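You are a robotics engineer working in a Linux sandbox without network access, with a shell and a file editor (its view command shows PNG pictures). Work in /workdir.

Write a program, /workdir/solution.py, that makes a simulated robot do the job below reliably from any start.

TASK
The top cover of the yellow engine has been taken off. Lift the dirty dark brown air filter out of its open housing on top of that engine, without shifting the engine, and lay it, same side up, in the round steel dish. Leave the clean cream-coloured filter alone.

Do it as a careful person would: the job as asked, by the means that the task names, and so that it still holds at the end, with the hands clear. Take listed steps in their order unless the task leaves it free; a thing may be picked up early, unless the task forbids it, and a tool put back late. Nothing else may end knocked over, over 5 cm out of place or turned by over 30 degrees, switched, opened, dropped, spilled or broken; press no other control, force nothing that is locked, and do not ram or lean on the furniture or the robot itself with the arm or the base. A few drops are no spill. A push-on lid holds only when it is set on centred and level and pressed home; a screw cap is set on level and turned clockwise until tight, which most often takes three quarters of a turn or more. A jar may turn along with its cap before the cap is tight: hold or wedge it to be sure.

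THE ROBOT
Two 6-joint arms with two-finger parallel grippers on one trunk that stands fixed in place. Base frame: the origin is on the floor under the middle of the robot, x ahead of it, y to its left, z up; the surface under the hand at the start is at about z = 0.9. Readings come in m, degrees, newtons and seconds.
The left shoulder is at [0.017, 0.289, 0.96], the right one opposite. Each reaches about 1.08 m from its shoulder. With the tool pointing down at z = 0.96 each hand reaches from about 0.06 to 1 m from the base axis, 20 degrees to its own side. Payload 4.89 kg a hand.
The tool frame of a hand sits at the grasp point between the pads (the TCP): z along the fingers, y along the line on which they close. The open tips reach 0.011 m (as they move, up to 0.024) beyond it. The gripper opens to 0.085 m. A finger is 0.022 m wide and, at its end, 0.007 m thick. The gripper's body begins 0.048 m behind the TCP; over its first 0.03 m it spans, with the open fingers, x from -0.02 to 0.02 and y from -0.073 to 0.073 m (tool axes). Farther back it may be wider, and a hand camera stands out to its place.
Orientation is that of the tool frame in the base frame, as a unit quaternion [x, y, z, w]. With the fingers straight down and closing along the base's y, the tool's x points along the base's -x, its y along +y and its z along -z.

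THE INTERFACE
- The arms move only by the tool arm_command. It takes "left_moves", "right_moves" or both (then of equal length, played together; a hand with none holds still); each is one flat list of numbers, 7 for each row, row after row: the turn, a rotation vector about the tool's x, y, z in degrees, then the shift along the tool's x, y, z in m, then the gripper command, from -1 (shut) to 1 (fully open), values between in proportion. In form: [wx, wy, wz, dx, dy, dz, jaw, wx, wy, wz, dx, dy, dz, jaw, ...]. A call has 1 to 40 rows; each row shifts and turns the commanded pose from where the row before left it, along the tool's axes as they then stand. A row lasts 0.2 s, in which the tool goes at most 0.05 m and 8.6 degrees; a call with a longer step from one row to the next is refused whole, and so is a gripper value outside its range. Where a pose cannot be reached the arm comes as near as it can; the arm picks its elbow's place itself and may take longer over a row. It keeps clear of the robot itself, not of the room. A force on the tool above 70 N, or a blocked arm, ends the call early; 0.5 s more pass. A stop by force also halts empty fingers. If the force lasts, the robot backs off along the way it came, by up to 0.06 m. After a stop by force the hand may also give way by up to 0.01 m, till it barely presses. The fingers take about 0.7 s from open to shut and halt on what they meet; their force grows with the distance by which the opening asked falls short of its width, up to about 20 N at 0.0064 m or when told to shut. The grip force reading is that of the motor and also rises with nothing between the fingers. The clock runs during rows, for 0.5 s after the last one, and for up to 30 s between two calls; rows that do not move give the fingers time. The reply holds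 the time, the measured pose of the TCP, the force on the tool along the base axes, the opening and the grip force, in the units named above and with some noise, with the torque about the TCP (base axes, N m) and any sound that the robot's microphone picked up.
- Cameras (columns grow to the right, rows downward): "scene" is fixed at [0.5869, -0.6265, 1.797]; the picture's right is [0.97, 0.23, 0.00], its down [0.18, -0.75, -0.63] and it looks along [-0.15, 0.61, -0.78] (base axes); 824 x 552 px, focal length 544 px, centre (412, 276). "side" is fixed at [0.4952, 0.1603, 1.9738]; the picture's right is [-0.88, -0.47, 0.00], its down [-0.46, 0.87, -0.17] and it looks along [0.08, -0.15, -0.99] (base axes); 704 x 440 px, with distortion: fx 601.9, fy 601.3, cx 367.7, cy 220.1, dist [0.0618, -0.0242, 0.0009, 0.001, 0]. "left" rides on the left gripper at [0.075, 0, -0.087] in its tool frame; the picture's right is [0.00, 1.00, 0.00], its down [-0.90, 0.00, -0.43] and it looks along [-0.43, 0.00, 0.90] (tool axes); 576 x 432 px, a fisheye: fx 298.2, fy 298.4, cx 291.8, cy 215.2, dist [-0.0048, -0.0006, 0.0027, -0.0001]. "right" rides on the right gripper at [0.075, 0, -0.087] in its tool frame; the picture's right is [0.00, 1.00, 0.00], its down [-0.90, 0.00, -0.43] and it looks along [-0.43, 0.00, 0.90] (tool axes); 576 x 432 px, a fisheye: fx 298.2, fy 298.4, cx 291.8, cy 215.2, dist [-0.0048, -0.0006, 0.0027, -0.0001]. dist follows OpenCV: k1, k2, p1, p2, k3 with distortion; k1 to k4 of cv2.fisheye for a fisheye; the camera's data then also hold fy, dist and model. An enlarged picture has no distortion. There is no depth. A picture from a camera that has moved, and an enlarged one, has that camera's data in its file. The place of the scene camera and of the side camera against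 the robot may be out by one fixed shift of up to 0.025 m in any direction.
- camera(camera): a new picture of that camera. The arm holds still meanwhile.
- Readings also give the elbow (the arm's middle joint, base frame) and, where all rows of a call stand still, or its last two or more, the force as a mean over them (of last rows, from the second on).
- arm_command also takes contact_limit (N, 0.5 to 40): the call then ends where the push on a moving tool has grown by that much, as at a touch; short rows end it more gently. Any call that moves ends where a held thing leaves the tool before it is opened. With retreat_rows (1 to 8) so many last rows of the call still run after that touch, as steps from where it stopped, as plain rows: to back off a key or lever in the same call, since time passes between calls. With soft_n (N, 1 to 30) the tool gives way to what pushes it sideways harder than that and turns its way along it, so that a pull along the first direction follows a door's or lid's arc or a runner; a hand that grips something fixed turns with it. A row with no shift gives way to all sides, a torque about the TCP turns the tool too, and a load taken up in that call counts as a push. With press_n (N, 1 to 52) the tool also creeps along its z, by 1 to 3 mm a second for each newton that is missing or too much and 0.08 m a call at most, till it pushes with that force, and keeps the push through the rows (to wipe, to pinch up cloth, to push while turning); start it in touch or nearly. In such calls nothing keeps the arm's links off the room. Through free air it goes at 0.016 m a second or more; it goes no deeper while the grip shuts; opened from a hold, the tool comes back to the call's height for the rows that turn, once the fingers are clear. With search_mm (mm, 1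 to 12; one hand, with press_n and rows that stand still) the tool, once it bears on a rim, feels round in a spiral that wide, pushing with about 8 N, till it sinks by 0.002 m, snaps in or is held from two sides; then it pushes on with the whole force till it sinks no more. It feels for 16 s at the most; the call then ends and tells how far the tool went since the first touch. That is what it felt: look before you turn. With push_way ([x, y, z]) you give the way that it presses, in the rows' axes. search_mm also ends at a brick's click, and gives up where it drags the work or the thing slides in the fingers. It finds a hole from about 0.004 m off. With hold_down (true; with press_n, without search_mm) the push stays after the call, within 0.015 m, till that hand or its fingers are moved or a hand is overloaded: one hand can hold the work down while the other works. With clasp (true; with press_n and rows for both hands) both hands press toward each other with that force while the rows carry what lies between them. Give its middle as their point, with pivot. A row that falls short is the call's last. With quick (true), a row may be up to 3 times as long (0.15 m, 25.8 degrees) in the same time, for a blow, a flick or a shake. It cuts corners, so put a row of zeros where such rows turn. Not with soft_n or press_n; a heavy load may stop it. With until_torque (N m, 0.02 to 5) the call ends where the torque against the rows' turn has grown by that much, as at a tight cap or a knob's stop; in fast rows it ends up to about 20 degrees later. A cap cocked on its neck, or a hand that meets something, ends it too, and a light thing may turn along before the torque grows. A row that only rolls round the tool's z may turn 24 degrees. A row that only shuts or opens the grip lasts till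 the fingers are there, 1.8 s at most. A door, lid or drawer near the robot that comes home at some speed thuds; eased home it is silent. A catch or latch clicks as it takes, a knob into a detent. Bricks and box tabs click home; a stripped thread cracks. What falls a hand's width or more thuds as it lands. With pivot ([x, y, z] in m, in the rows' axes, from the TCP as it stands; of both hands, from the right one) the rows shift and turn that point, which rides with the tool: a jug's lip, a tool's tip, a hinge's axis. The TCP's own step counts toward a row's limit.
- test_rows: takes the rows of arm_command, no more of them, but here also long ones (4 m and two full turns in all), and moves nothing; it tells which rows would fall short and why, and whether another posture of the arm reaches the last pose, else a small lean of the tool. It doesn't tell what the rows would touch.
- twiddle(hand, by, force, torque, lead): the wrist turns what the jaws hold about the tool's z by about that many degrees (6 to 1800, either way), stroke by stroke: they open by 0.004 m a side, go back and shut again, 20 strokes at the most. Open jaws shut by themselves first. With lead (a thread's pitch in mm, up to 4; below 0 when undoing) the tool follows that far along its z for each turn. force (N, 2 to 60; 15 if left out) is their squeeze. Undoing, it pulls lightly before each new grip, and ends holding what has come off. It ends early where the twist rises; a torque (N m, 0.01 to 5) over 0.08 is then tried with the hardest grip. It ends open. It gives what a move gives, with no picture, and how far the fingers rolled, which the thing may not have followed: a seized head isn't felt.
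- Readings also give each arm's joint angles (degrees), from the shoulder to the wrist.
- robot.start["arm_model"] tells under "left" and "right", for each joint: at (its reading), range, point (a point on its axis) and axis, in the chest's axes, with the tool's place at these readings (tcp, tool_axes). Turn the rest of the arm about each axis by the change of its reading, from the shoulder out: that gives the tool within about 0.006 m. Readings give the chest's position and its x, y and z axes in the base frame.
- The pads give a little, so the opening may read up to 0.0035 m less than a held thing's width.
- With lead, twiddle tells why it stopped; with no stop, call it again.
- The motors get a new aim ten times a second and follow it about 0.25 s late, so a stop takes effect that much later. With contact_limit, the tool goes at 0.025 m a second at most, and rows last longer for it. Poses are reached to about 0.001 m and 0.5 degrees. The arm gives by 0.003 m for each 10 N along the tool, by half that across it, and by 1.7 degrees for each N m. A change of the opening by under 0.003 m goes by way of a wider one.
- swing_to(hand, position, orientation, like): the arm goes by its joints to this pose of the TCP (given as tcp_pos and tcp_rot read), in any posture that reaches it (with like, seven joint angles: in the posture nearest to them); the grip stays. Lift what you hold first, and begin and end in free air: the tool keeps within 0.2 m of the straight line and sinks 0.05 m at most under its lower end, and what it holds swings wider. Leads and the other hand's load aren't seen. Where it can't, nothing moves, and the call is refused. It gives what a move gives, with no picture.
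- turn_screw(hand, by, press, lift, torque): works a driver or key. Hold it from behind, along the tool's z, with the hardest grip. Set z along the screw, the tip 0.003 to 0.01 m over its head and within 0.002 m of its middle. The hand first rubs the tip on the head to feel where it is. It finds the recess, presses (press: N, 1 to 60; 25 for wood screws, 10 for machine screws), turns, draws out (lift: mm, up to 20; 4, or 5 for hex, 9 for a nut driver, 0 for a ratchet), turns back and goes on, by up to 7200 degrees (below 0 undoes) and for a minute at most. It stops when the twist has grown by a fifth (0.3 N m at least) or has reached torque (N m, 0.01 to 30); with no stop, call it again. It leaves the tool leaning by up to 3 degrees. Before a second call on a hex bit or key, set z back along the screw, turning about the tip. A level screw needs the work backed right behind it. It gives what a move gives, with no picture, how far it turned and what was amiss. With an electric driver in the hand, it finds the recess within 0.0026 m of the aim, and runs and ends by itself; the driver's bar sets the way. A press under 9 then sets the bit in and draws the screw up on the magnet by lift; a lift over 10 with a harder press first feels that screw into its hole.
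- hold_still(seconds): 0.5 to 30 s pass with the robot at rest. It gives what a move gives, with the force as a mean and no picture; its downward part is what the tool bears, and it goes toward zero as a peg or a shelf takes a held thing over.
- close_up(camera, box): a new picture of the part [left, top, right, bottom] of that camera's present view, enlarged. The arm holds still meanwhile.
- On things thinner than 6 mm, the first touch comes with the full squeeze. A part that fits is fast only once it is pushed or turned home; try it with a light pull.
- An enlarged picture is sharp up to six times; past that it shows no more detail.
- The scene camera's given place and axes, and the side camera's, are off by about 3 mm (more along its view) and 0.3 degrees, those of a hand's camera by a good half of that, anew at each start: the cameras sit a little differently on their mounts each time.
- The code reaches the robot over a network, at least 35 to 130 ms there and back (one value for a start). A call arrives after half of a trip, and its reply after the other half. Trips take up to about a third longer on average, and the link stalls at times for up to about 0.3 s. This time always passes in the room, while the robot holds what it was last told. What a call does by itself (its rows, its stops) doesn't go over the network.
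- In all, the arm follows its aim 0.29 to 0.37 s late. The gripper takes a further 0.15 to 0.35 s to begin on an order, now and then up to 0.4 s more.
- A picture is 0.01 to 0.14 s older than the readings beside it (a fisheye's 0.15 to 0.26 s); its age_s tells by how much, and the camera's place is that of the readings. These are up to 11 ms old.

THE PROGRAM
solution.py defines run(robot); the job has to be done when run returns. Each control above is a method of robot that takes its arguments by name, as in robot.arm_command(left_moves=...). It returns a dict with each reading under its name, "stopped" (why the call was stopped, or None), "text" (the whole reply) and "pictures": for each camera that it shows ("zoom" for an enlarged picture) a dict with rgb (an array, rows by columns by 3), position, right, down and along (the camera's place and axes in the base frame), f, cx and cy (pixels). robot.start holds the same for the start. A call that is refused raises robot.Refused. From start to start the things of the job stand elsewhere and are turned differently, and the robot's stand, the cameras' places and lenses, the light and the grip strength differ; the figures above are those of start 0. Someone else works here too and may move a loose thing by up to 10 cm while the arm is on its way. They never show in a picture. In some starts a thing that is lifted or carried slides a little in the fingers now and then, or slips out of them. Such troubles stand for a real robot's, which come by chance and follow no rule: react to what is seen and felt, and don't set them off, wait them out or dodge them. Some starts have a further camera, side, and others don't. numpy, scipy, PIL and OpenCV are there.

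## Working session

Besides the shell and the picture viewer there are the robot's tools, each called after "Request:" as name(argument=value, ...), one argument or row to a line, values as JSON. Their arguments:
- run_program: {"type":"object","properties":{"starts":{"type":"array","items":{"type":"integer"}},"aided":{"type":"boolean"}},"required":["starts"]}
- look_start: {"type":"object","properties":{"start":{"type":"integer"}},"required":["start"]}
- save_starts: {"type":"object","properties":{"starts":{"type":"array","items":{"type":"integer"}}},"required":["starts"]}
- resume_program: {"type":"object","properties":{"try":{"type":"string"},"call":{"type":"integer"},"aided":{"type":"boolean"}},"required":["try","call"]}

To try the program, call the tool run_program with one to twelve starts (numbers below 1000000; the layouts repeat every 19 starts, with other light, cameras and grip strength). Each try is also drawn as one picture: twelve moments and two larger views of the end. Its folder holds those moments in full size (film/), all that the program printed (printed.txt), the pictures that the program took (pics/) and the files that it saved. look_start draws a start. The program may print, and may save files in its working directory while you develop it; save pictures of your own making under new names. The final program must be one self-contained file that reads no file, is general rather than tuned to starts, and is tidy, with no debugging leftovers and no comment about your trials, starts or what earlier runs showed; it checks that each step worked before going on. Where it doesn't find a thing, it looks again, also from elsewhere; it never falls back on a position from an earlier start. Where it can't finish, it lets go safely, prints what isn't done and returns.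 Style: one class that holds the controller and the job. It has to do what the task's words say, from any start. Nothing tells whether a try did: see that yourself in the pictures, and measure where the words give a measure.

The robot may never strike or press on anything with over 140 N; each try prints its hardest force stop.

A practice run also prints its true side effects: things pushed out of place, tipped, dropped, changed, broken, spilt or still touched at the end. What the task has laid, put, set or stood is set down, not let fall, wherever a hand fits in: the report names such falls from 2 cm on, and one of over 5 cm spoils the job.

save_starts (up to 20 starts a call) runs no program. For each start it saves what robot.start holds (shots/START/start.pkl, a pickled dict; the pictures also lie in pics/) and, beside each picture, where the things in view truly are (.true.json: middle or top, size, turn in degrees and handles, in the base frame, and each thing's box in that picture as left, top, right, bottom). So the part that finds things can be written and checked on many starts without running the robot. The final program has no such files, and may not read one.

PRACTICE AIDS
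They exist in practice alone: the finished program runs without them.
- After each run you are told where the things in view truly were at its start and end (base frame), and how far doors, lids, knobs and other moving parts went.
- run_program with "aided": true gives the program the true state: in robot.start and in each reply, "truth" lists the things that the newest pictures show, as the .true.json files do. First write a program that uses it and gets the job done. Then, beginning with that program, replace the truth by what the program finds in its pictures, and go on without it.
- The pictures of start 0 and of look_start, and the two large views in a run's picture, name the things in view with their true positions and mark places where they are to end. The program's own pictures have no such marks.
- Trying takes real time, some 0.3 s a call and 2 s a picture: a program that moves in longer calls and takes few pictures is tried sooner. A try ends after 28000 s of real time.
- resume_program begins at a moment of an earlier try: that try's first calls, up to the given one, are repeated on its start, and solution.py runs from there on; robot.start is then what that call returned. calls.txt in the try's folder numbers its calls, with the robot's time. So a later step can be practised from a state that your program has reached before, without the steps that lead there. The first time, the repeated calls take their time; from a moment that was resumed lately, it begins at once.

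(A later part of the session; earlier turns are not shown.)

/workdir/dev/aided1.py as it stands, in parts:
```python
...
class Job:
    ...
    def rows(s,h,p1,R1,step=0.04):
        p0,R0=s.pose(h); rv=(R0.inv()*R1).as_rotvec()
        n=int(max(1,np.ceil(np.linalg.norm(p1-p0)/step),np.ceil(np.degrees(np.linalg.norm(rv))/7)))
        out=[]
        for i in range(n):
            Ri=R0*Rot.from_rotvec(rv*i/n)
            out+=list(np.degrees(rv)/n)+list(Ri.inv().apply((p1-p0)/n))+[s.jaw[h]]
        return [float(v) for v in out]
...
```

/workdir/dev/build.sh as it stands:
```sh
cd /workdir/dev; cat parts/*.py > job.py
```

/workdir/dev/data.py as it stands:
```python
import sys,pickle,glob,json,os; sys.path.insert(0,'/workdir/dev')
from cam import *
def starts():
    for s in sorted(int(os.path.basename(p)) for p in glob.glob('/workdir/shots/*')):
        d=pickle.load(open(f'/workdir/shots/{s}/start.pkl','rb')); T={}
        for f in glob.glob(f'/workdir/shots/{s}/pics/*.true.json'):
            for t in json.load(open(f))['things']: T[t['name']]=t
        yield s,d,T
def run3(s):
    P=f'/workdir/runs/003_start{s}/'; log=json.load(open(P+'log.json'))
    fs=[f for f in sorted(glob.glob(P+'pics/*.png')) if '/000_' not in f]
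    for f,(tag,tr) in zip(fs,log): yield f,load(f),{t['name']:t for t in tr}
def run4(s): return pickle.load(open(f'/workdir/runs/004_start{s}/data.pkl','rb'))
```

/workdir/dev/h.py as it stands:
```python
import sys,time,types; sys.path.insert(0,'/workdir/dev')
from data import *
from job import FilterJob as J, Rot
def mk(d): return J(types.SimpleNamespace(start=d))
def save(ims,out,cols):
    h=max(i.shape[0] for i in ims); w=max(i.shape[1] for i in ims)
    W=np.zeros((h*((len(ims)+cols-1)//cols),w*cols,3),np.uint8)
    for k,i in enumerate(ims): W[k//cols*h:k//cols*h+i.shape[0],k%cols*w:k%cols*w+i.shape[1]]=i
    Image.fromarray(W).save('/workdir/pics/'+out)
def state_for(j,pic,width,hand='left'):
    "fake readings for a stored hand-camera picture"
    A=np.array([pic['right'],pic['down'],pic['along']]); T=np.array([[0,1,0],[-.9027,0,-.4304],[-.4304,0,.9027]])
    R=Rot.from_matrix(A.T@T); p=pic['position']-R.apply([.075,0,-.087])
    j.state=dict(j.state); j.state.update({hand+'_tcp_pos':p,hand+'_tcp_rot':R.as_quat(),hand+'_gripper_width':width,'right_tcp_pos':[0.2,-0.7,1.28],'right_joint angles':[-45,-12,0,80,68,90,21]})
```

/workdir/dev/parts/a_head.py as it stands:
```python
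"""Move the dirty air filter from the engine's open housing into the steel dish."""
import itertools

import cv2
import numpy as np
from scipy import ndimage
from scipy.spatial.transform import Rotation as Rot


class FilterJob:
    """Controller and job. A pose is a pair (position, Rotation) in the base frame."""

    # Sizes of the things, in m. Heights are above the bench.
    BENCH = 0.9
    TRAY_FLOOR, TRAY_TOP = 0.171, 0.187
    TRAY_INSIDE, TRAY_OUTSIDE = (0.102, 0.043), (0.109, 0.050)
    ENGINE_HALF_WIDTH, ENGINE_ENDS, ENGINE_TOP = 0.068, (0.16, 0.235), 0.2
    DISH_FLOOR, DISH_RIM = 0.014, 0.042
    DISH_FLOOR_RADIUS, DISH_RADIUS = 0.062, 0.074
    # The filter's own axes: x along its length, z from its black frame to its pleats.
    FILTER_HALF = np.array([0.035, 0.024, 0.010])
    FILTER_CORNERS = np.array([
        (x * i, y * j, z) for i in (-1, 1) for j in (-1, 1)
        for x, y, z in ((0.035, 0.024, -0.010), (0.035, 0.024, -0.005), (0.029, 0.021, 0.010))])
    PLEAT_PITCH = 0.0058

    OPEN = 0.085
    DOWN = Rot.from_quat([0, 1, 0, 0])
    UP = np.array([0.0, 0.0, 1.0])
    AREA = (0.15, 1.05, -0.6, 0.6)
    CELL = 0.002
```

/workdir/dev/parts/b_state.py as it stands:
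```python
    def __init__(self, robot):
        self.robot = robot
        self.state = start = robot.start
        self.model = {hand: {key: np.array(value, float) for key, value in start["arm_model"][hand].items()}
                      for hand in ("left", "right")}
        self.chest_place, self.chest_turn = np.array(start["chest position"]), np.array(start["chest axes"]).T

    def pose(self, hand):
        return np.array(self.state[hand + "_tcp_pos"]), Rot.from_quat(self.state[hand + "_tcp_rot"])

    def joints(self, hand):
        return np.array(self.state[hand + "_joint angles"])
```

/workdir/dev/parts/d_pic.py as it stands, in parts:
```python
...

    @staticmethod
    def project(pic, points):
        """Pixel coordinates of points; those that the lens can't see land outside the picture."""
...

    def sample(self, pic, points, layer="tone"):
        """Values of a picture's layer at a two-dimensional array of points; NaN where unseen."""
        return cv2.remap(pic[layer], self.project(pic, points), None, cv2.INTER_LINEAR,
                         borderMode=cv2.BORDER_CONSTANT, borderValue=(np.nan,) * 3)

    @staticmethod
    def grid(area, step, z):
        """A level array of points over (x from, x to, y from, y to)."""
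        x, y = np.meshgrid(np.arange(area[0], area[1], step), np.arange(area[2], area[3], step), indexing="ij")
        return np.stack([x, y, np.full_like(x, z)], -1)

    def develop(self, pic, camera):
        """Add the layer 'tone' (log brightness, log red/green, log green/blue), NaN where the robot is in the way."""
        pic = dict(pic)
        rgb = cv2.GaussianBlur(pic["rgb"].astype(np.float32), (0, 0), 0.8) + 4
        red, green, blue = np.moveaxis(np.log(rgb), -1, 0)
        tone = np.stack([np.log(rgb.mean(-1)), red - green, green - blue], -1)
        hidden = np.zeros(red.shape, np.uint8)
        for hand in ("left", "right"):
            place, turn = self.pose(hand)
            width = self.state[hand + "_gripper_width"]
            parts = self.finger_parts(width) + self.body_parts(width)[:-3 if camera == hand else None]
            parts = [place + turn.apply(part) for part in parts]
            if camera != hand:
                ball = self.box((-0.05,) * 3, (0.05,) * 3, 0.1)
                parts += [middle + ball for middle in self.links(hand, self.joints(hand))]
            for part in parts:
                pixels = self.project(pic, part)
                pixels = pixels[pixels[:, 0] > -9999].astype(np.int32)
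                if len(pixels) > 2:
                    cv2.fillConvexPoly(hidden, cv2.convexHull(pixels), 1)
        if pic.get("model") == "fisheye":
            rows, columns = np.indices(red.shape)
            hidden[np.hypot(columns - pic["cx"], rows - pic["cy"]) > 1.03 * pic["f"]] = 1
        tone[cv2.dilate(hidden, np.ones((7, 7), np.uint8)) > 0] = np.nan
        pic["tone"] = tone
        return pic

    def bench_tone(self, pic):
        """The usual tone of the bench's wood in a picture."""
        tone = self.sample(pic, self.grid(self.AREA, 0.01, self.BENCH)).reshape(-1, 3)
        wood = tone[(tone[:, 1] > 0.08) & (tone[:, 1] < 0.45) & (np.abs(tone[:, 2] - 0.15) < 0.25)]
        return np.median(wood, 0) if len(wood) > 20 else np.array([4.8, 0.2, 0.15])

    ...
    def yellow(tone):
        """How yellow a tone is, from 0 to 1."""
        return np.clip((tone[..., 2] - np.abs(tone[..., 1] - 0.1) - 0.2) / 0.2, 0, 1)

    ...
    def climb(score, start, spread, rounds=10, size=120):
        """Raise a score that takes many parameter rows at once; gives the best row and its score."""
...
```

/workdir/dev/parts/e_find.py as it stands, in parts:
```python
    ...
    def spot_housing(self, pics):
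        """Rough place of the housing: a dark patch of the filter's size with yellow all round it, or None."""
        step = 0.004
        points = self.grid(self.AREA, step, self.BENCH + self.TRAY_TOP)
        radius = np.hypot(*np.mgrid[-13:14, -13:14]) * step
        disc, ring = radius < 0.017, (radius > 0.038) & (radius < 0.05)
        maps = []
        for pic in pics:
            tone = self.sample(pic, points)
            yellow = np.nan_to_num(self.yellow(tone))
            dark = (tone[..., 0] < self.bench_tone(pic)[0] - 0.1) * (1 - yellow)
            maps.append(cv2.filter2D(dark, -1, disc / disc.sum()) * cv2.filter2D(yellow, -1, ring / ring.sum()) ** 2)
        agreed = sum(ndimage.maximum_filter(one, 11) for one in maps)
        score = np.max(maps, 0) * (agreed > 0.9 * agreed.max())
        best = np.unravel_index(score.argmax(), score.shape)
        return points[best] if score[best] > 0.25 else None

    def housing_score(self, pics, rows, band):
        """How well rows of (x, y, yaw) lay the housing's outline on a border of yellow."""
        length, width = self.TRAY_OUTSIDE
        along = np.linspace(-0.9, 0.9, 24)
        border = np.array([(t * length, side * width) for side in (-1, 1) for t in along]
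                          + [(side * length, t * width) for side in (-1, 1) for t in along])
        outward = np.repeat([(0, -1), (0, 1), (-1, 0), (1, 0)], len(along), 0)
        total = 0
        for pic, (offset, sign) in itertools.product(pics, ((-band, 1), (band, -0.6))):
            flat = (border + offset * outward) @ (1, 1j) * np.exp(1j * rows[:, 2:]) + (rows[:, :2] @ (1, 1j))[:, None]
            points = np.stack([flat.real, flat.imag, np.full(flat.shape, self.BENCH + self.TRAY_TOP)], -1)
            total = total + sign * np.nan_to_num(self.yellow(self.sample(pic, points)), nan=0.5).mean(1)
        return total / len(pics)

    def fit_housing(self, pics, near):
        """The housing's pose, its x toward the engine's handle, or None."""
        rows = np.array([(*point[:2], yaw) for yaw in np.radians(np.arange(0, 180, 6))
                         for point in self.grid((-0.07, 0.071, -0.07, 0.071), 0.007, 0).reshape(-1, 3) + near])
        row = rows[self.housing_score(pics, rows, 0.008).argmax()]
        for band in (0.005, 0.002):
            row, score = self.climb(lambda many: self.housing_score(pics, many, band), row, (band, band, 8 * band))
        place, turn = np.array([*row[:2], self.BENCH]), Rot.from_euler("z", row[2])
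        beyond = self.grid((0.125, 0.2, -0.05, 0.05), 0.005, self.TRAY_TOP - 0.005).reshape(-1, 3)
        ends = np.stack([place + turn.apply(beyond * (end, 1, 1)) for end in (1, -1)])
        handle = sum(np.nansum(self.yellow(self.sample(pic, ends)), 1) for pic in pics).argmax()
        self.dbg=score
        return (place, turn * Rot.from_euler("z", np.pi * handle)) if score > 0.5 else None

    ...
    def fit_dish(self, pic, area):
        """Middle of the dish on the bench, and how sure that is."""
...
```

```bash
cd /workdir/dev; cat > parts/f_filter.py <<'EOF'
    # ------------------------------------------------------------------ finding the filter

    def outline_score(self, pics, places, turns, band):
        """How well poses of the filter lay its outline on a step from dark to lighter or otherwise coloured."""
        hull = self.filter_hull
        first, second = np.nonzero(np.triu([np.isin(range(len(hull.simplices)), row) for row in hull.neighbors]))
        ends = np.array([hull.points[np.intersect1d(hull.simplices[i], hull.simplices[j])]
                         for i, j in zip(first, second)])
        matrices, total = turns.as_matrix(), 0
        for pic in pics:
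            eyes = np.einsum("nji,nj->ni", matrices, pic["position"] - places)
            facing = eyes @ hull.equations[:, :3].T + hull.equations[:, 3] > 0
            which, edge = np.nonzero(facing[:, first] != facing[:, second])
            start, stop = np.einsum("nij,nkj->kni", matrices[which], ends[edge])
            sight = places[which] + (start + stop) / 2 - pic["position"]
            outward = np.cross(stop - start, sight / np.linalg.norm(sight, axis=1, keepdims=True))
            length = np.linalg.norm(outward, axis=1)
            outward *= (np.sign((outward * start).sum(1)) / (length + 1e-9))[:, None]
            points = np.linspace(start, stop, 17, axis=1)[:, 1::2] + places[which, None]
            inside, outside = (self.sample(pic, points + offset * outward[:, None]) for offset in (-band, band))
            step = outside - inside
            contrast = np.tanh((step[..., 0] + 2 * np.hypot(step[..., 1], 0.5 * step[..., 2]) - 0.1) / 0.4)
            contrast -= 2 * np.clip(inside[..., 0] - pic["bench"][0] + 0.1, 0, 0.4) + self.yellow(inside)
            total = total + (np.bincount(which, np.nan_to_num(contrast, nan=0.2).mean(1) * length, len(places))
                             / np.bincount(which, length, len(places)))
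        return total / len(pics)

    def refine(self, pics, pose, free, bands):
        """Improve a pose of the filter; free weighs its three shifts and three turns."""
        place, turn = pose
        for band in bands:
            row, score = self.climb(
                lambda rows: self.outline_score(pics, place + rows[:, :3], Rot.from_rotvec(rows[:, 3:]) * turn, band),
                np.zeros(6), np.multiply(free, (1, 1, 1, 35, 35, 35)) * band)
            place, turn = place + row[:3], Rot.from_rotvec(row[3:]) * turn
        return (place, turn), score

    def fit_flat(self, pics, near, reach):
        """Pose of a filter that lies pleats up at the height of a point near it, and its score."""
        spots = self.grid((-reach, reach, -reach, reach), 0.006, 0).reshape(-1, 3) + near
        turns = Rot.from_euler("z", np.arange(0, 180, 12), degrees=True)
        scores = np.array([self.outline_score(pics, spots, Rot.concatenate([turn] * len(spots)), 0.006)
                           for turn in turns])
        turn, spot = np.unravel_index(scores.argmax(), scores.shape)
        return self.refine(pics, (spots[spot], turns[int(turn)]), (1, 1, 0, 0, 0, 1), (0.004, 0.002))

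    def pleats(self, pics, pose):
        """Strength of the pleats' stripes on the face that the pose takes for the top; NaN if it isn't seen."""
        place, turn = pose
        face = self.grid((-0.026, 0.026, -0.014, 0.015), 0.0005, 0.007)[:, ::8]
        wave = np.exp(2j * np.pi * np.outer(np.linspace(0.85, 1.15, 7) / self.PLEAT_PITCH, face[:, 0, 0]))
        found = [np.nan]
        for pic in pics:
            sight = turn.inv().apply(pic["position"] - place)
            tone = self.sample(pic, place + face @ turn.as_matrix().T)[..., 0]
            if sight[2] > 0.3 * np.linalg.norm(sight) and np.isfinite(tone).mean() > 0.9:
                tone = np.nan_to_num(tone - np.nanmean(tone))
                tone -= ndimage.gaussian_filter1d(tone, 8, axis=0)
                found.append(np.median(np.abs(wave @ tone).max(0)) * 2 / len(face))
        return np.fmax.reduce(found)

EOF
python3 - <<'EOF'
p='parts/d_pic.py'; s=open(p).read()
s=s.replace('''        pic["tone"] = tone
        return pic
''','''        pic["tone"] = tone
        pic["bench"] = self.bench_tone(pic)
        return pic
''')
open(p,'w').write(s)
p='parts/e_find.py'; s=open(p).read()
s=s.replace('self.bench_tone(pic)[0]','pic["bench"][0]'); open(p,'w').write(s)
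p='parts/a_head.py'; s=open(p).read()
s=s.replace('from scipy.spatial.transform','from scipy.spatial import ConvexHull\nfrom scipy.spatial.transform'); open(p,'w').write(s)
p='parts/b_state.py'; s=open(p).read()
s=s.replace('.T\n','.T\n        self.filter_hull = ConvexHull(self.FILTER_CORNERS)\n',1); open(p,'w').write(s)
EOF
sh build.sh
cat > t6.py <<'EOF'
from h import *
np.set_printoptions(precision=1,suppress=True,linewidth=200)
S={s:(d,T) for s,d,T in starts()}
for s in range(8):
    d,T=S[s]; j=mk(d); f0=np.array(T['dirty air filter']['centre']); L=list(run3(s)); print('start',s)
    for k,(fn,p,tr) in enumerate(L):
        if 'left' not in fn: continue
        F=tr.get('dirty air filter'); D=np.array(T['steel parts dish']['centre']); 
        state_for(j,p,0.085); tcp=j.pose('left')[0]
        held=F is not None and np.linalg.norm(tcp-F['centre'])<0.025
        state_for(j,p,0.064 if held else 0.085); P=j.develop(p,'left'); t=time.time(); o=f'  {fn[-12:-9]} z{tcp[2]:.3f}'
        if np.linalg.norm(tcp[:2]-f0[:2])<0.12 and not held:
            h=j.fit_housing([P],f0+[.015,.015,0]); o+=f' H {j.dbg:.2f}'+('' if h is None else f' {(h[0]-f0)[:2]*1000} {h[1].as_euler("ZYX",degrees=True)[0]:.1f}')
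        if F and not held:
            c=np.array(F['centre']); (pl,R),sc=j.fit_flat([P],c+[.012,-.01,0],.03)
            o+=f' F {sc:.2f} {(pl-c)[:2]*1000} {(R.as_euler("ZYX",degrees=True)[0]-F["yaw"]+90)%180-90:.1f} pl {j.pleats([P],(pl,R)):.3f}'
        if np.linalg.norm(tcp[:2]-D[:2])<0.25:
            m,sc=j.fit_dish(P,(D[0]-.15,D[0]+.15,D[1]-.15,D[1]+.15)); o+=f' D {sc:.2f} {(m-D)[:2]*1000}'
        if len(o)>14: print(o,'held' if held else '',round(time.time()-t,1))
EOF
python3 t6.py
```

```text
start 0
  004 z1.192 H 0.56 [ 2.8 26.7] 89.5 F 0.11 [ 1.1 -2.1] 0.1 pl 0.079  1.0
  006 z1.127 H 0.68 [-1.4  8.5] 89.9 F 0.15 [ 0.8 -0.8] 0.1 pl 0.189  0.8
  018 z1.021 D 0.77 [-1.1 -1.6] held 0.1
  021 z0.974 D 0.85 [-0.9 -1.8] held 0.1
  023 z0.944 D 0.72 [-1.7 -0.3] held 0.0
  027 z1.021 F 0.60 [0.5 0.3] 0.2 pl 0.031 D 0.79 [-0. -1.]  0.3
start 1
  004 z1.192 H 0.54 [ 7.2 29. ] 90.0 F 0.34 [ 5.  -1.7] -0.1 pl 0.101  0.8
  006 z1.125 H 0.60 [4.4 4.7] 90.0 F 0.42 [ -2.1 -37.1] -0.1 pl nan  0.8
  008 z1.127 H 0.65 [3.2 2.4] 89.9 F 0.43 [1.4 0.1] 0.4 pl 0.132  0.8
  010 z1.127 H 0.64 [3.5 1.5] 90.1 F 0.48 [ 1.4 -0.7] 0.4 pl 0.123  0.9
  026 z1.134 D 0.70 [-0.8 -4.3] held 0.1
  030 z1.074 F 0.81 [ 0.2 -0.6] 0.4 pl 0.104 D 0.82 [ 2.5 -1. ]  0.3
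  033 z1.074 F 0.81 [ 0.1 -0.5] 0.4 pl 0.098 D 0.82 [ 2.4 -1.7]  0.3
start 2
  004 z1.191 H 0.53 [-1.3 29. ] 89.0 F 0.04 [-1.3 -2.5] 0.1 pl 0.101  0.6
  006 z1.127 H 0.74 [-3.6  7.6] 89.6 F 0.12 [-1.4 -1.7] -0.2 pl 0.236  0.8
  015 z1.137 D 0.38 [4.  4.5] held 0.1
  018 z1.021 D 0.60 [-4.3  0.2] held 0.1
  021 z0.976 D 0.87 [-3.5  0.1] held 0.1
  023 z0.938 D 0.67 [-3.5  0.8] held 0.1
  027 z1.021 F 0.60 [-1.3  1.6] 0.1 pl 0.081 D 0.80 [-1.8 -0.3]  0.3
start 3
  004 z1.192 H 0.52 [-0.1 28.7] 89.5 F 0.10 [ 0. -0.] 0.1 pl 0.125  0.9
  006 z1.125 H 0.72 [-2.3  9.5] 89.6 F 0.12 [-0.3  1.3] -0.0 pl 0.232  0.7
  015 z1.136 D 0.86 [0.  0.3] held 0.0
  018 z1.020 D 0.56 [1.7 2.6] held 0.1
  021 z0.976 D 0.66 [-1.7  2.1] held 0.1
  023 z0.938 D 0.48 [1.9 1.4] held 0.1
  027 z1.022 F 0.66 [-0.   2.5] -0.4 pl 0.054 D 0.82 [1.2 1.9]  0.3
start 4
  004 z1.192 H 0.53 [ 2.8 28.7] 89.5 F 0.14 [ 1.7 -0.2] 0.0 pl 0.108 D 0.73 [4.4 2.4]  0.8
  006 z1.126 H 0.69 [ 1.4 10.2] 90.9 F 0.30 [2.  2.3] -0.1 pl 0.237  0.7
  015 z1.136 D 0.84 [1.  0.9] held 0.1
  018 z1.021 D 0.64 [0.2 1.3] held 0.1
  021 z0.975 D 0.92 [2.2 1.1] held 0.1
  023 z0.938 D 0.65 [-0.   2.5] held 0.1
  027 z1.021 F 0.61 [1.7 2. ] 0.2 pl 0.054 D 0.84 [2.3 0.5]  0.3
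start 5
  004 z1.192 H 0.52 [ 0.5 27.9] 89.3 F 0.22 [-0.5 -2. ] -0.0 pl 0.090  0.8
  006 z1.127 H 0.68 [-2.7  7.2] 91.0 F 0.30 [ -6.3 -46.6] -0.1 pl 0.250  0.7
  008 z1.125 H 0.62 [-5.2  8.7] 90.1 F 0.41 [-2.1  0.8] 0.3 pl 0.107  0.7
  010 z1.127 H 0.67 [-3.1  6.4] 90.2 F 0.40 [-2.3 -1. ] 0.1 pl 0.106  0.8
  029 z1.021 D 0.49 [1.4 0.7] held 0.1
  032 z0.976 D 0.66 [-1.6  1.8] held 0.1
  034 z0.938 D 0.45 [-4.2  2.3] held 0.1
  038 z1.021 F 0.59 [-2.5  1.9] 0.7 pl 0.138 D 0.76 [-2.2  1.2]  0.4
start 6
  004 z1.195 H 0.52 [-12.9   3.9] 85.5 F 0.09 [ 1.1 -2.4] -0.1 pl 0.085  0.7
  006 z1.126 H 0.60 [0.6 4.9] 88.6 F 0.34 [-0.2 -1.1] 0.0 pl 0.207  0.8
  016 z1.134 D 0.81 [ 2.4 -1. ] held 0.0
  018 z1.022 D 0.59 [-2.7  0. ] held 0.0
  021 z0.976 D 0.84 [-0.8 -0.1] held 0.1
  023 z0.937 D 0.65 [-0.4 -0.7] held 0.1
  027 z1.021 F 0.65 [-0.6  1.1] 0.2 pl 0.043 D 0.85 [-0.9 -0.4]  0.3
start 7
  004 z1.192 H 0.53 [-19.8   6.3] 89.9 F 0.10 [ 0.2 -1.8] 0.2 pl 0.080  0.7
  006 z1.126 H 0.61 [-0.5  5.7] 90.4 F 0.36 [-0.2 -0.4] 0.1 pl 0.199  0.7
  015 z1.134 D 0.56 [7.  6.6] held 0.1
  018 z1.022 D 0.60 [0.4 2.7] held 0.1
  021 z0.977 D 0.79 [1.2 2.1] held 0.1
  023 z0.939 D 0.62 [1.9 0.7] held 0.1
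  027 z1.020 F 0.61 [-1.3  1.3] -0.1 pl 0.136 D 0.81 [ 2.  -0.1]  0.4
```

```bash
cd /workdir/dev; cat > t7.py <<'EOF'
from h import *
S={s:(d,T) for s,d,T in starts()}; ims=[]
for s,k in ((0,0),(2,0),(7,0),(2,1)):
    d,T=S[s]; j=mk(d); f0=np.array(T['dirty air filter']['centre']); fn,p,tr=list(run3(s))[k]
    state_for(j,p,.085); P=j.develop(p,'left')
    G=j.grid((f0[0]-.11,f0[0]+.09,f0[1]-.15,f0[1]+.2),.0007,1.087)
    ims.append(j.sample(P,G,'rgb')); y=np.nan_to_num(j.yellow(j.sample(P,G)),nan=.5); ims.append(np.dstack([y*255]*3).astype(np.uint8))
    b=np.nan_to_num(j.sample(P,G))[...,2]; ims.append(cv2.applyColorMap(np.clip(b*160,0,255).astype(np.uint8),cv2.COLORMAP_JET)[...,::-1])
save(ims,'m3.png',3)
EOF
python3 t7.py
```

```text
(no output)
```

View /workdir/pics/m3.png

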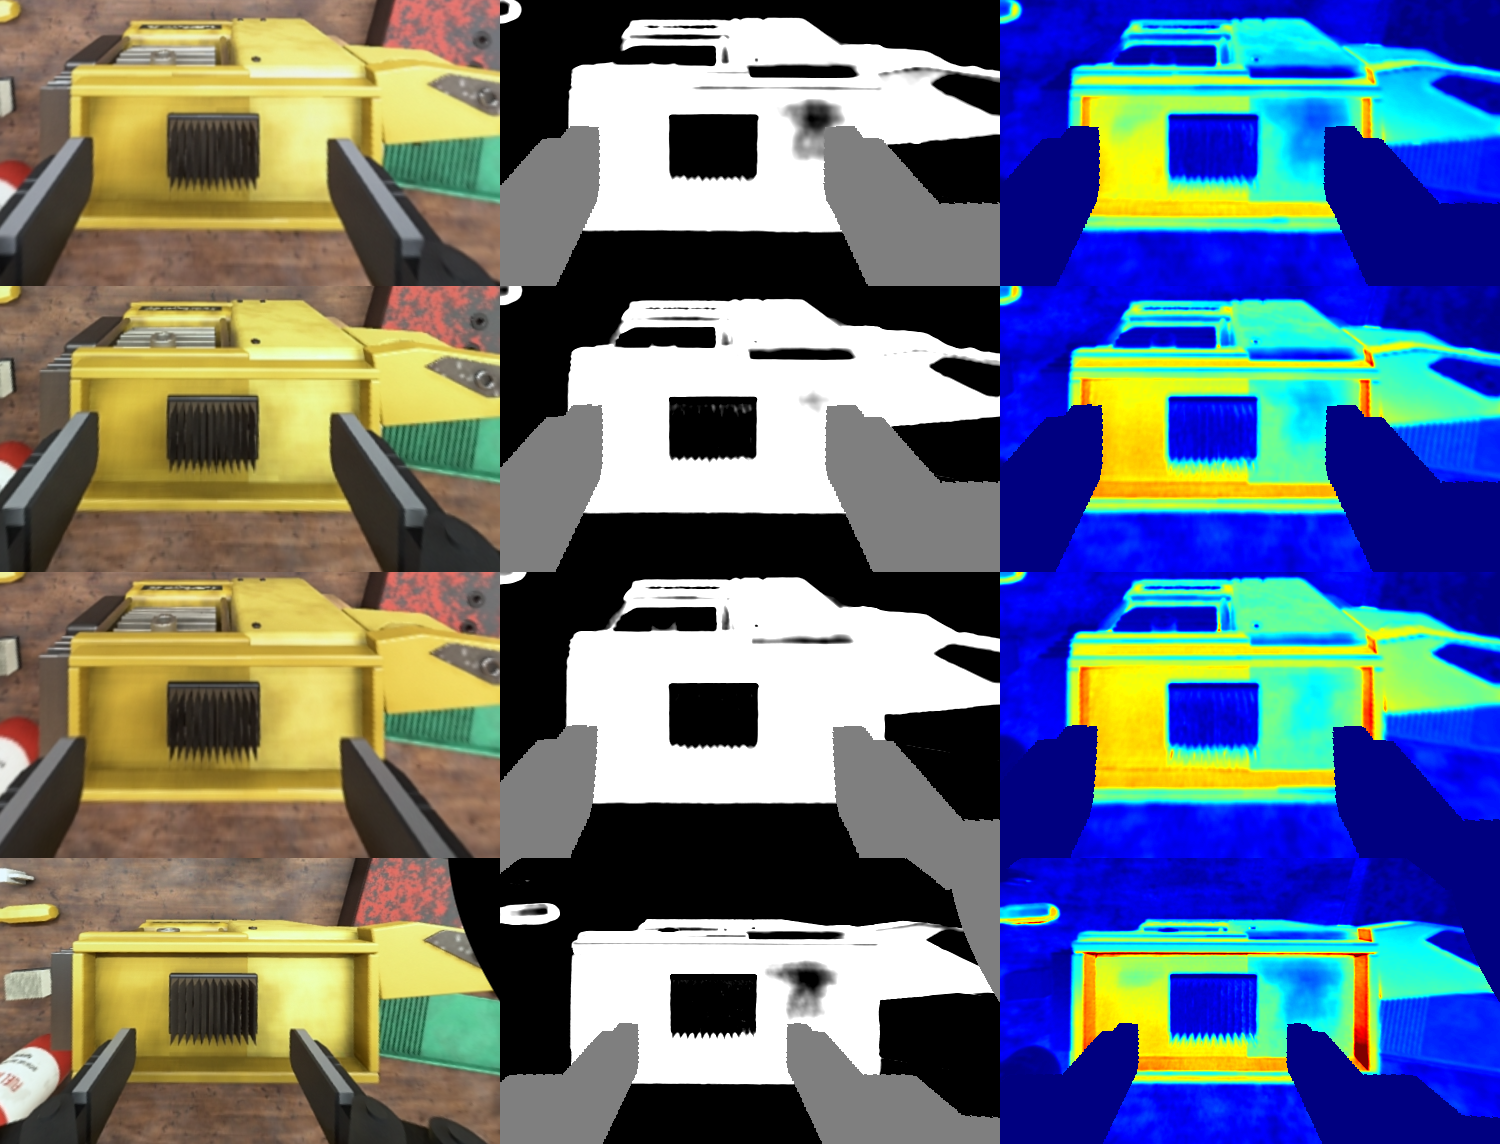

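```bash
cd /workdir/dev; python3 - <<'EOF'
p='parts/e_find.py'; s=open(p).read()
a=s.index('    def housing_score'); b=s.index('    def fit_housing')
s=s[:a]+'''    def housing_score(self, pics, rows, band):
        """How well rows of (x, y, yaw) lay the walls' outer edge on the end of the yellow, and their inner
        edge on the step to the deeper yellow of their shaded sides."""
        along = np.linspace(-0.9, 0.9, 24)
        outward = np.repeat([1j, -1j, 1, -1], len(along))

        def across(pic, half):
            edge = np.concatenate([along * half[0] + 1j * half[1], along * half[0] - 1j * half[1],
                                   half[0] + 1j * along * half[1], -half[0] + 1j * along * half[1]])
            for offset in (-band, band):
                flat = (edge + offset * outward) * np.exp(1j * rows[:, 2:]) + rows[:, :1] + 1j * rows[:, 1:2]
                yield self.sample(pic, np.dstack([flat.real, flat.imag, 0 * flat.real + self.BENCH + self.TRAY_TOP]))

        total = 0
        for pic in pics:
            (wall, beyond), (side, top) = across(pic, self.TRAY_OUTSIDE), across(pic, self.TRAY_INSIDE)
            total = total + np.nan_to_num(self.yellow(wall) - self.yellow(beyond)).mean(1)
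            total = total + np.nan_to_num(np.tanh((side - top)[..., 2] / 0.3) * self.yellow(top)).mean(1)
        return total / len(pics)

'''+s[b:]
s=s.replace('if score > 0.5 else None','if score > 0.35 else None')
open(p,'w').write(s)
p='parts/f_filter.py'; s=open(p).read()
a=s.index('            points = np.linspace(start'); b=s.index('            total = total + (np.bin')
s=s[:a]+'''            rim = np.linspace(start, stop, 17, axis=1)[:, 1::2]
            core, inside, outside = (self.sample(pic, places[which, None] + share * rim + offset * outward[:, None])
                                     for share, offset in ((0.65, 0), (1, -band), (1, band)))
            step = outside - inside
            contrast = np.tanh((step[..., 0] + 2 * np.hypot(step[..., 1], 0.5 * step[..., 2]) - 0.1) / 0.5)
            contrast -= np.nan_to_num(np.clip(2 * (core[..., 0] - pic["bench"][0]) + 0.3, 0, 0.8)
                                      + np.clip(2 * core[..., 2] - 1, 0, 0.5))
'''+s[b:]
open(p,'w').write(s)
EOF
sh build.sh; python3 t6.py | grep -v held
```

```text
start 0
  004 z1.192 H 0.57 [-2.1  8.6] 91.8 F 0.70 [ 0.1 -1.3] -0.2 pl 0.074  1.6
  006 z1.127 H 1.27 [-1.3  8.1] 89.8 F 0.73 [ 0.2 -1.3] -0.4 pl 0.181  1.4
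  027 z1.021 F 0.57 [0.6 0.3] 0.2 pl 0.031 D 0.79 [-0. -1.]  0.5
start 1
  004 z1.192 H 0.40 [-53.3 -54.9] 0.6 F 0.82 [ 3.5 -1.9] 0.1 pl 0.101  1.6
  006 z1.125 H 0.76 [0.6 4.8] 91.0 F 0.71 [ -3.  -35.9] -0.4 pl nan  1.7
  008 z1.127 H 0.78 [1.7 0.2] 90.4 F 0.85 [ 0.9 -1.4] 1.0 pl 0.125  1.6
  010 z1.127 H 0.80 [ 1.8 -0.5] 90.5 F 0.82 [ 0.9 -2.4] 0.8 pl 0.117  1.5
  030 z1.074 F 0.73 [ 0.2 -0.6] 0.4 pl 0.104 D 0.82 [ 2.5 -1. ]  0.4
  033 z1.074 F 0.73 [ 0.2 -0.6] 0.5 pl 0.098 D 0.82 [ 2.4 -1.7]  0.5
start 2
  004 z1.191 H 0.56 [-5.1  7.8] 91.5 F 0.70 [-2.6 -1.6] -0.1 pl 0.106  1.6
  006 z1.127 H 1.22 [-3.2  7.6] 89.7 F 0.75 [-2. -1.] -0.4 pl 0.243  1.7
  027 z1.021 F 0.54 [-1.3  1.7] 0.1 pl 0.081 D 0.80 [-1.8 -0.3]  0.4
start 3
  004 z1.192 H 0.61 [-2.7 10.1] 90.9 F 0.73 [-1.3  0.6] 0.1 pl 0.120  1.4
  006 z1.125 H 1.23 [-2.   9.9] 90.0 F 0.75 [-1.1  0.9] 0.2 pl 0.233  1.5
  027 z1.022 F 0.61 [0.  2.5] -0.6 pl 0.054 D 0.82 [1.2 1.9]  0.5
start 4
  004 z1.192 H 0.48 [0.8 8.7] 89.8 F 0.74 [0.7 0.5] -0.4 pl 0.114 D 0.73 [4.4 2.4]  1.6
  006 z1.126 H 1.26 [ 0.9 10.8] 90.5 F 0.75 [1.3 2.7] -0.2 pl 0.246  1.4
  027 z1.021 F 0.53 [1.9 2. ] -0.1 pl 0.054 D 0.84 [2.3 0.5]  0.5
start 5
  004 z1.192 H 0.49 [-2.7  6.9] 91.5 F 0.76 [-1.8 -1.9] -0.1 pl 0.092  1.4
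  006 z1.127 H 1.31 [-3.   7.3] 90.6 F 0.79 [ -7.  -46.7] 0.1 pl 0.250  1.4
  008 z1.125 H 1.10 [-3.1  8.8] 90.1 F 0.76 [-2.6 -0.5] 0.1 pl 0.106  1.8
  010 z1.127 H 1.10 [-3.1  7.3] 90.3 F 0.78 [-2.6 -2.1] 0.1 pl 0.104  1.7
  038 z1.021 F 0.54 [-2.5  1.8] 0.6 pl 0.139 D 0.76 [-2.2  1.2]  0.5
start 6
  004 z1.195 H 0.51 [-2.2  8. ] 92.1 F 0.71 [-0.8 -2.1] -0.5 pl 0.085  1.7
  006 z1.126 H 0.83 [-5.2  6.7] 89.7 F 0.73 [-1.4 -0.8] -0.0 pl 0.203  1.6
  027 z1.021 F 0.58 [-0.6  1.1] 0.2 pl 0.043 D 0.85 [-0.9 -0.4]  0.4
start 7
  004 z1.192 H 0.56 [-2.9  8.4] 92.2 F 0.70 [-1. -1.] 0.2 pl 0.076  1.4
  006 z1.126 H 0.90 [-2.6  8.5] 91.9 F 0.75 [-1.1 -0.2] -0.2 pl 0.182  1.4
  027 z1.020 F 0.55 [-1.3  1.3] 0.2 pl 0.136 D 0.81 [ 2.  -0.1]  0.4
```

```bash
cd /workdir/dev; python3 - <<'EOF'
p='parts/f_filter.py'; s=open(p).read()
a=s.index('    def pleats')
s=s[:a]+'''    def fit_any(self, pics, near):
        """Pose of a filter that lies any way on or above a point, from several views, and its score."""
        random, count = np.random.default_rng(0), 6000
        tilts = np.array([(0, 0), (0, 0), (0, 0), (0, 90), (0, 30), (0, 60), (90, 0), (30, 0), (60, 0)])
        angles = np.column_stack([random.uniform(0, 360, count), tilts[np.arange(count) % len(tilts)]])
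        turns = Rot.from_euler("ZYX", angles, degrees=True)
        places = near + random.uniform((-0.02, -0.02, 0), (0.02, 0.02, 0.012), (count, 3))
        places[:, 2] += np.abs(turns.as_matrix()[:, 2]) @ self.FILTER_HALF - 0.004
        scores = self.outline_score(pics, places, turns, 0.007).reshape(-1)
        leaders = [np.arange(first, count, len(tilts))[scores[first::len(tilts)].argmax()]
                   for first in range(len(tilts))]
        fits = [self.refine(pics, (places[i], turns[int(i)]), np.ones(6), (0.006, 0.003)) for i in leaders]
        place, turn = max(fits, key=lambda fit: fit[1])[0]
        sides = [self.refine(pics, (place, turn * Rot.from_euler("x", flip)), np.ones(6), (0.003, 0.002))
                 for flip in (0, np.pi)]
        self.dbg=[(round(sc,3),round(self.pleats(pics,po),3)) for po,sc in sides]
        stripes = np.nan_to_num([self.pleats(pics, pose) for pose, _ in sides], nan=self.STRIPED)
        return sides[int(stripes.argmax())]

'''+s[a:]
open(p,'w').write(s)
p='parts/a_head.py'; s=open(p).read()
s=s.replace('    PLEAT_PITCH = 0.0058\n','    PLEAT_PITCH, STRIPED = 0.0058, 0.025\n'); open(p,'w').write(s)
EOF
sh build.sh
cat > t8.py <<'EOF'
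from h import *
np.set_printoptions(precision=1,suppress=True,linewidth=200)
S={s:(d,T) for s,d,T in starts()}; ims=[]
def draw(j,P,pose):
    im=P['rgb'].copy(); uv=j.project(P,pose[0]+pose[1].apply(j.FILTER_CORNERS)); c=uv.mean(0); h=0.06*P['f']/np.linalg.norm(P['position']-pose[0]); k=80/h
    M=np.array([[k,0,80-k*c[0]],[0,k,80-k*c[1]]]); im=cv2.warpAffine(im,M,(160,160),flags=cv2.INTER_CUBIC); uv=((uv-c)*k+80).round().astype(np.int32)
    for i,col in ((0,(255,0,0)),(2,(0,255,0))): cv2.polylines(im,[uv[i::3][[0,1,3,2]]],True,col,1)
    return im
if __name__=='__main__':
  for s in (8,9,11,12,13,14,15,16,17,18):
    d,T=S[s]; j=mk(d); L=run4(s); zi=[i for i,e in enumerate(L) if 'zoom' in e[0]][-3:]
    F=L[zi[-1]][2]['dirty air filter']; c=np.array(F['centre'])
    for mode in ('zoom','left'):
        Ps=[]
        for i in zi:
            e=L[i if mode=='zoom' else i-1]; state_for(j,L[i-1][1]['left'],.085); Ps.append(j.develop(e[1][mode],'left'))
            if mode=='zoom': Ps[-1]['bench']=j.develop(L[i-1][1]['left'],'left')['bench']
        t=time.time(); pose,sc=j.fit_any(Ps,np.array([c[0]+.008,c[1]-.008,F['foot_top_z'][0]]))
        print(s,mode,f'{sc:.2f}',(pose[0]-c)*1000,'tilt',round(np.degrees(np.arccos(pose[1].as_matrix()[2,2]))),F['tilt'],'yaw',round((pose[1].as_euler('ZYX',degrees=True)[0]-F['yaw']+90)%180-90),np.array(j.dbg).ravel().tolist(),round(time.time()-t,1))
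        ims+=[draw(j,P,pose) for P in Ps]
  save(ims,'m4.png',12)
EOF
python3 t8.py
```

```text
Traceback (most recent call last):
  File "/workdir/dev/t8.py", line 18, in <module>
    t=time.time(); pose,sc=j.fit_any(Ps,np.array([c[0]+.008,c[1]-.008,F['foot_top_z'][0]]))
                           ~~~~~~~~~^^^^^^^^^^^^^^^^^^^^^^^^^^^^^^^^^^^^^^^^^^^^^^^^^^^^^^^
  File "/workdir/dev/job.py", line 314, in fit_any
    scores = self.outline_score(pics, places, turns, 0.007).reshape(-1)
             ~~~~~~~~~~~~~~~~~~^^^^^^^^^^^^^^^^^^^^^^^^^^^^
  File "/workdir/dev/job.py", line 277, in outline_score
    core, inside, outside = (self.sample(pic, places[which, None] + share * rim + offset * outward[:, None])
    ^^^^^^^^^^^^^^^^^^^^^
  File "/workdir/dev/job.py", line 277, in <genexpr>
    core, inside, outside = (self.sample(pic, places[which, None] + share * rim + offset * outward[:, None])
                             ~~~~~~~~~~~^^^^^^^^^^^^^^^^^^^^^^^^^^^^^^^^^^^^^^^^^^^^^^^^^^^^^^^^^^^^^^^^^^^^
  File "/workdir/dev/job.py", line 125, in sample
    return cv2.remap(pic[layer], self.project(pic, points), None, cv2.INTER_LINEAR,
           ~~~~~~~~~^^^^^^^^^^^^^^^^^^^^^^^^^^^^^^^^^^^^^^^^^^^^^^^^^^^^^^^^^^^^^^^
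cv2.error: OpenCV(4.12.0) /io/opencv/modules/imgproc/src/imgwarp.cpp:1713: error: (-215:Assertion failed) dst.cols < SHRT_MAX && dst.rows < SHRT_MAX && src.cols < SHRT_MAX && src.rows < SHRT_MAX in function 'remap'
```

View /workdir/pics/m4.png

```text
The path /workdir/pics/m4.png does not exist. Please provide a valid path.
```

```bash
cd /workdir/dev; python3 - <<'EOF'
p='parts/d_pic.py'; s=open(p).read()
a=s.index('    def sample'); b=s.index('    @staticmethod\n    def grid')
s=s[:a]+'''    def sample(self, pic, points, layer="tone"):
        """The three values of a picture's layer at each of an array of points; NaN where it doesn't show them."""
        pixels = self.project(pic, points).reshape(-1, 2)
        sheet = np.pad(pixels, ((0, -len(pixels) % 512), (0, 0))).reshape(-1, 512, 2)
        values = cv2.remap(pic[layer], sheet, None, cv2.INTER_LINEAR, borderValue=(np.nan,) * 3)
        return values.reshape(-1, 3)[:len(pixels)].reshape(points.shape)

'''+s[b:]
open(p,'w').write(s)
EOF
sed -i 's/0.007).reshape(-1)/0.007)/' parts/f_filter.py; sh build.sh; python3 t8.py
```

```text
8 zoom 0.80 [-1.6  3.5  0.2] tilt 7 0 yaw 1 [0.803, 0.377, 0.707, nan] 7.0
8 left 0.57 [-2.2  2.9 -3.8] tilt 6 0 yaw 1 [0.573, 0.039, 0.53, nan] 6.8
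9 zoom 0.87 [-0.9  3.7  1.6] tilt 1 0 yaw 0 [0.873, 0.425, 0.835, nan] 7.8
9 left 0.66 [-1.1  2.3 -5.3] tilt 6 0 yaw 0 [0.663, 0.027, 0.647, nan] 6.7
11 zoom 0.83 [-1.5 -1.5  1.1] tilt 7 0 yaw -1 [0.832, 0.381, 0.719, nan] 8.3
11 left 0.84 [-0.9 -2.6 -1. ] tilt 8 0 yaw -1 [0.837, 0.138, 0.715, nan] 6.0
12 zoom 0.75 [ 1.7  1.1 -1.5] tilt 178 180 yaw 0 [0.703, 0.003, 0.748, nan] 6.5
12 left 0.48 [-0.7  2.1 -2.9] tilt 178 180 yaw 0 [0.441, 0.001, 0.475, nan] 5.8
13 zoom 0.61 [ 0.4 -3.   1. ] tilt 172 180 yaw 1 [0.587, 0.003, 0.612, nan] 8.4
13 left 0.42 [ 1.  -2.8 -1.5] tilt 166 180 yaw 0 [0.416, 0.002, 0.422, nan] 8.0
14 zoom 0.67 [-5.3 -2.6  0.3] tilt 80 101 yaw -2 [0.673, nan, 0.787, 0.004] 7.5
14 left 0.64 [-7.  -4.   3.2] tilt 80 101 yaw -1 [0.639, nan, 0.717, 0.002] 5.9
15 zoom 0.76 [ 1.4 -0.6  1.7] tilt 176 180 yaw 1 [0.691, 0.002, 0.759, nan] 6.0
15 left 0.59 [ 1.5 -2.2  0.1] tilt 177 180 yaw 0 [0.555, 0.001, 0.586, nan] 6.4
16 zoom 0.76 [ 0.7  2.4 -4.6] tilt 8 0 yaw 0 [0.762, 0.507, 0.813, nan] 7.0
16 left 0.65 [-0.3  1.5 -6.4] tilt 7 0 yaw 0 [0.651, 0.108, 0.648, nan] 7.1
17 zoom 0.65 [ 2.1  0.  -5.9] tilt 176 180 yaw 0 [0.528, 0.003, 0.652, nan] 8.1
17 left 0.47 [ 2.2 -0.8 -8.6] tilt 174 180 yaw -1 [0.381, 0.001, 0.47, nan] 5.7
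18 zoom 0.38 [-0.3 -1.2 -2.9] tilt 58 59 yaw 1 [0.384, 0.276, 0.349, nan] 7.1
18 left 0.06 [-5.5 11.5 -3.5] tilt 105 59 yaw 3 [0.098, 0.002, 0.062, nan] 7.1
```

View /workdir/pics/m4.png

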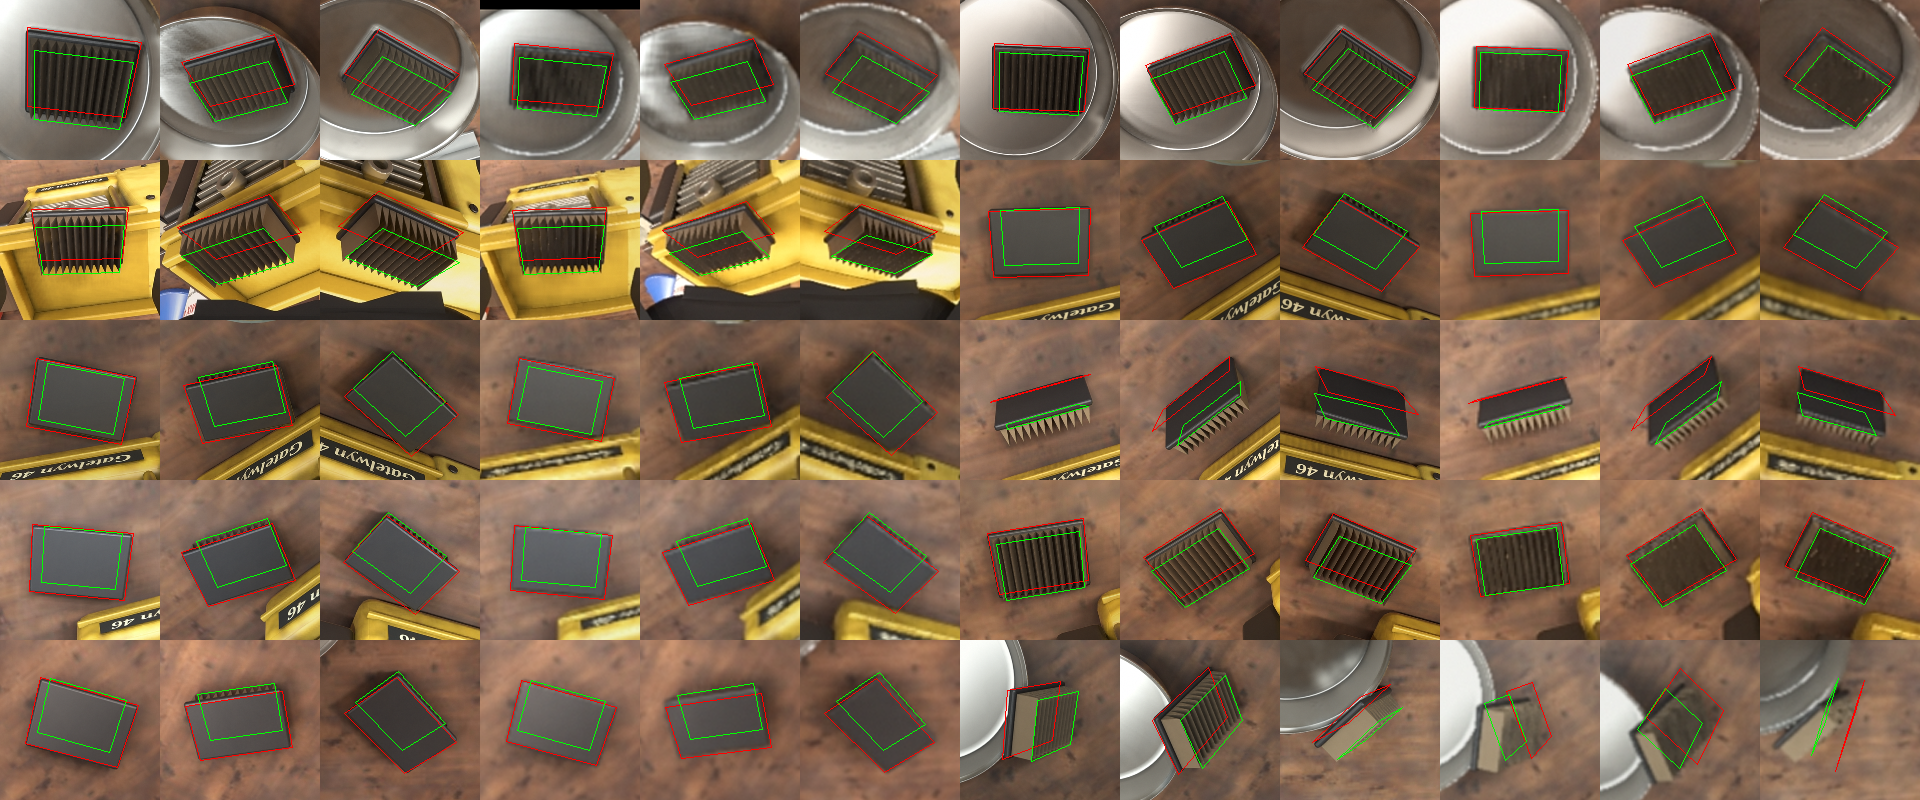

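```bash
cd /workdir/dev; cat > t9.py <<'EOF'
from h import *
from scipy import ndimage
from t8 import draw,S
def novel(j,P,near):
    tone=P['tone']; u=j.project(P,near[None])[0]; k=P['f']/np.linalg.norm(near-P['position'])
    r=np.hypot(*(np.indices(tone.shape[:2])-u[::-1,None,None]))/k
    ok=np.isfinite(tone[...,0]); idx=np.clip((np.nan_to_num(tone)-(2,-.6,-.6))/(0.1,0.03,0.04),0,39).astype(int); flat=np.ravel_multi_index(np.moveaxis(idx,-1,0),(40,)*3)
    H=[]
    for m in (ok&(r<0.035),ok&(r>0.052)&(r<0.1)):
        H.append(ndimage.gaussian_filter(np.bincount(flat[m],minlength=64000).reshape(40,40,40)/max(m.sum(),1),0.8).ravel())
    return (H[0]/(H[0]+3*H[1]+1e-6))[flat]
ims=[]
for s in (8,9,11,12,13,14,15,16,17,18):
    d,T=S[s]; j=mk(d); L=run4(s); zi=[i for i,e in enumerate(L) if 'zoom' in e[0]][-3:]
    F=L[zi[-1]][2]['dirty air filter']; c=np.array(F['centre'])
    for i in zi:
        state_for(j,L[i-1][1]['left'],.085); P=j.develop(L[i][1]['zoom'],'left'); n=novel(j,P,c+[.006,-.006,0])
        ims+=[cv2.resize(P['rgb'],(160,160),interpolation=cv2.INTER_AREA),cv2.resize(np.dstack([n*255]*3).astype(np.uint8),(160,160),interpolation=cv2.INTER_AREA)]
print(P['rgb'].shape)
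save(ims,'m4.png',12)
EOF
python3 t9.py
```

```text
(576, 576, 3)
```

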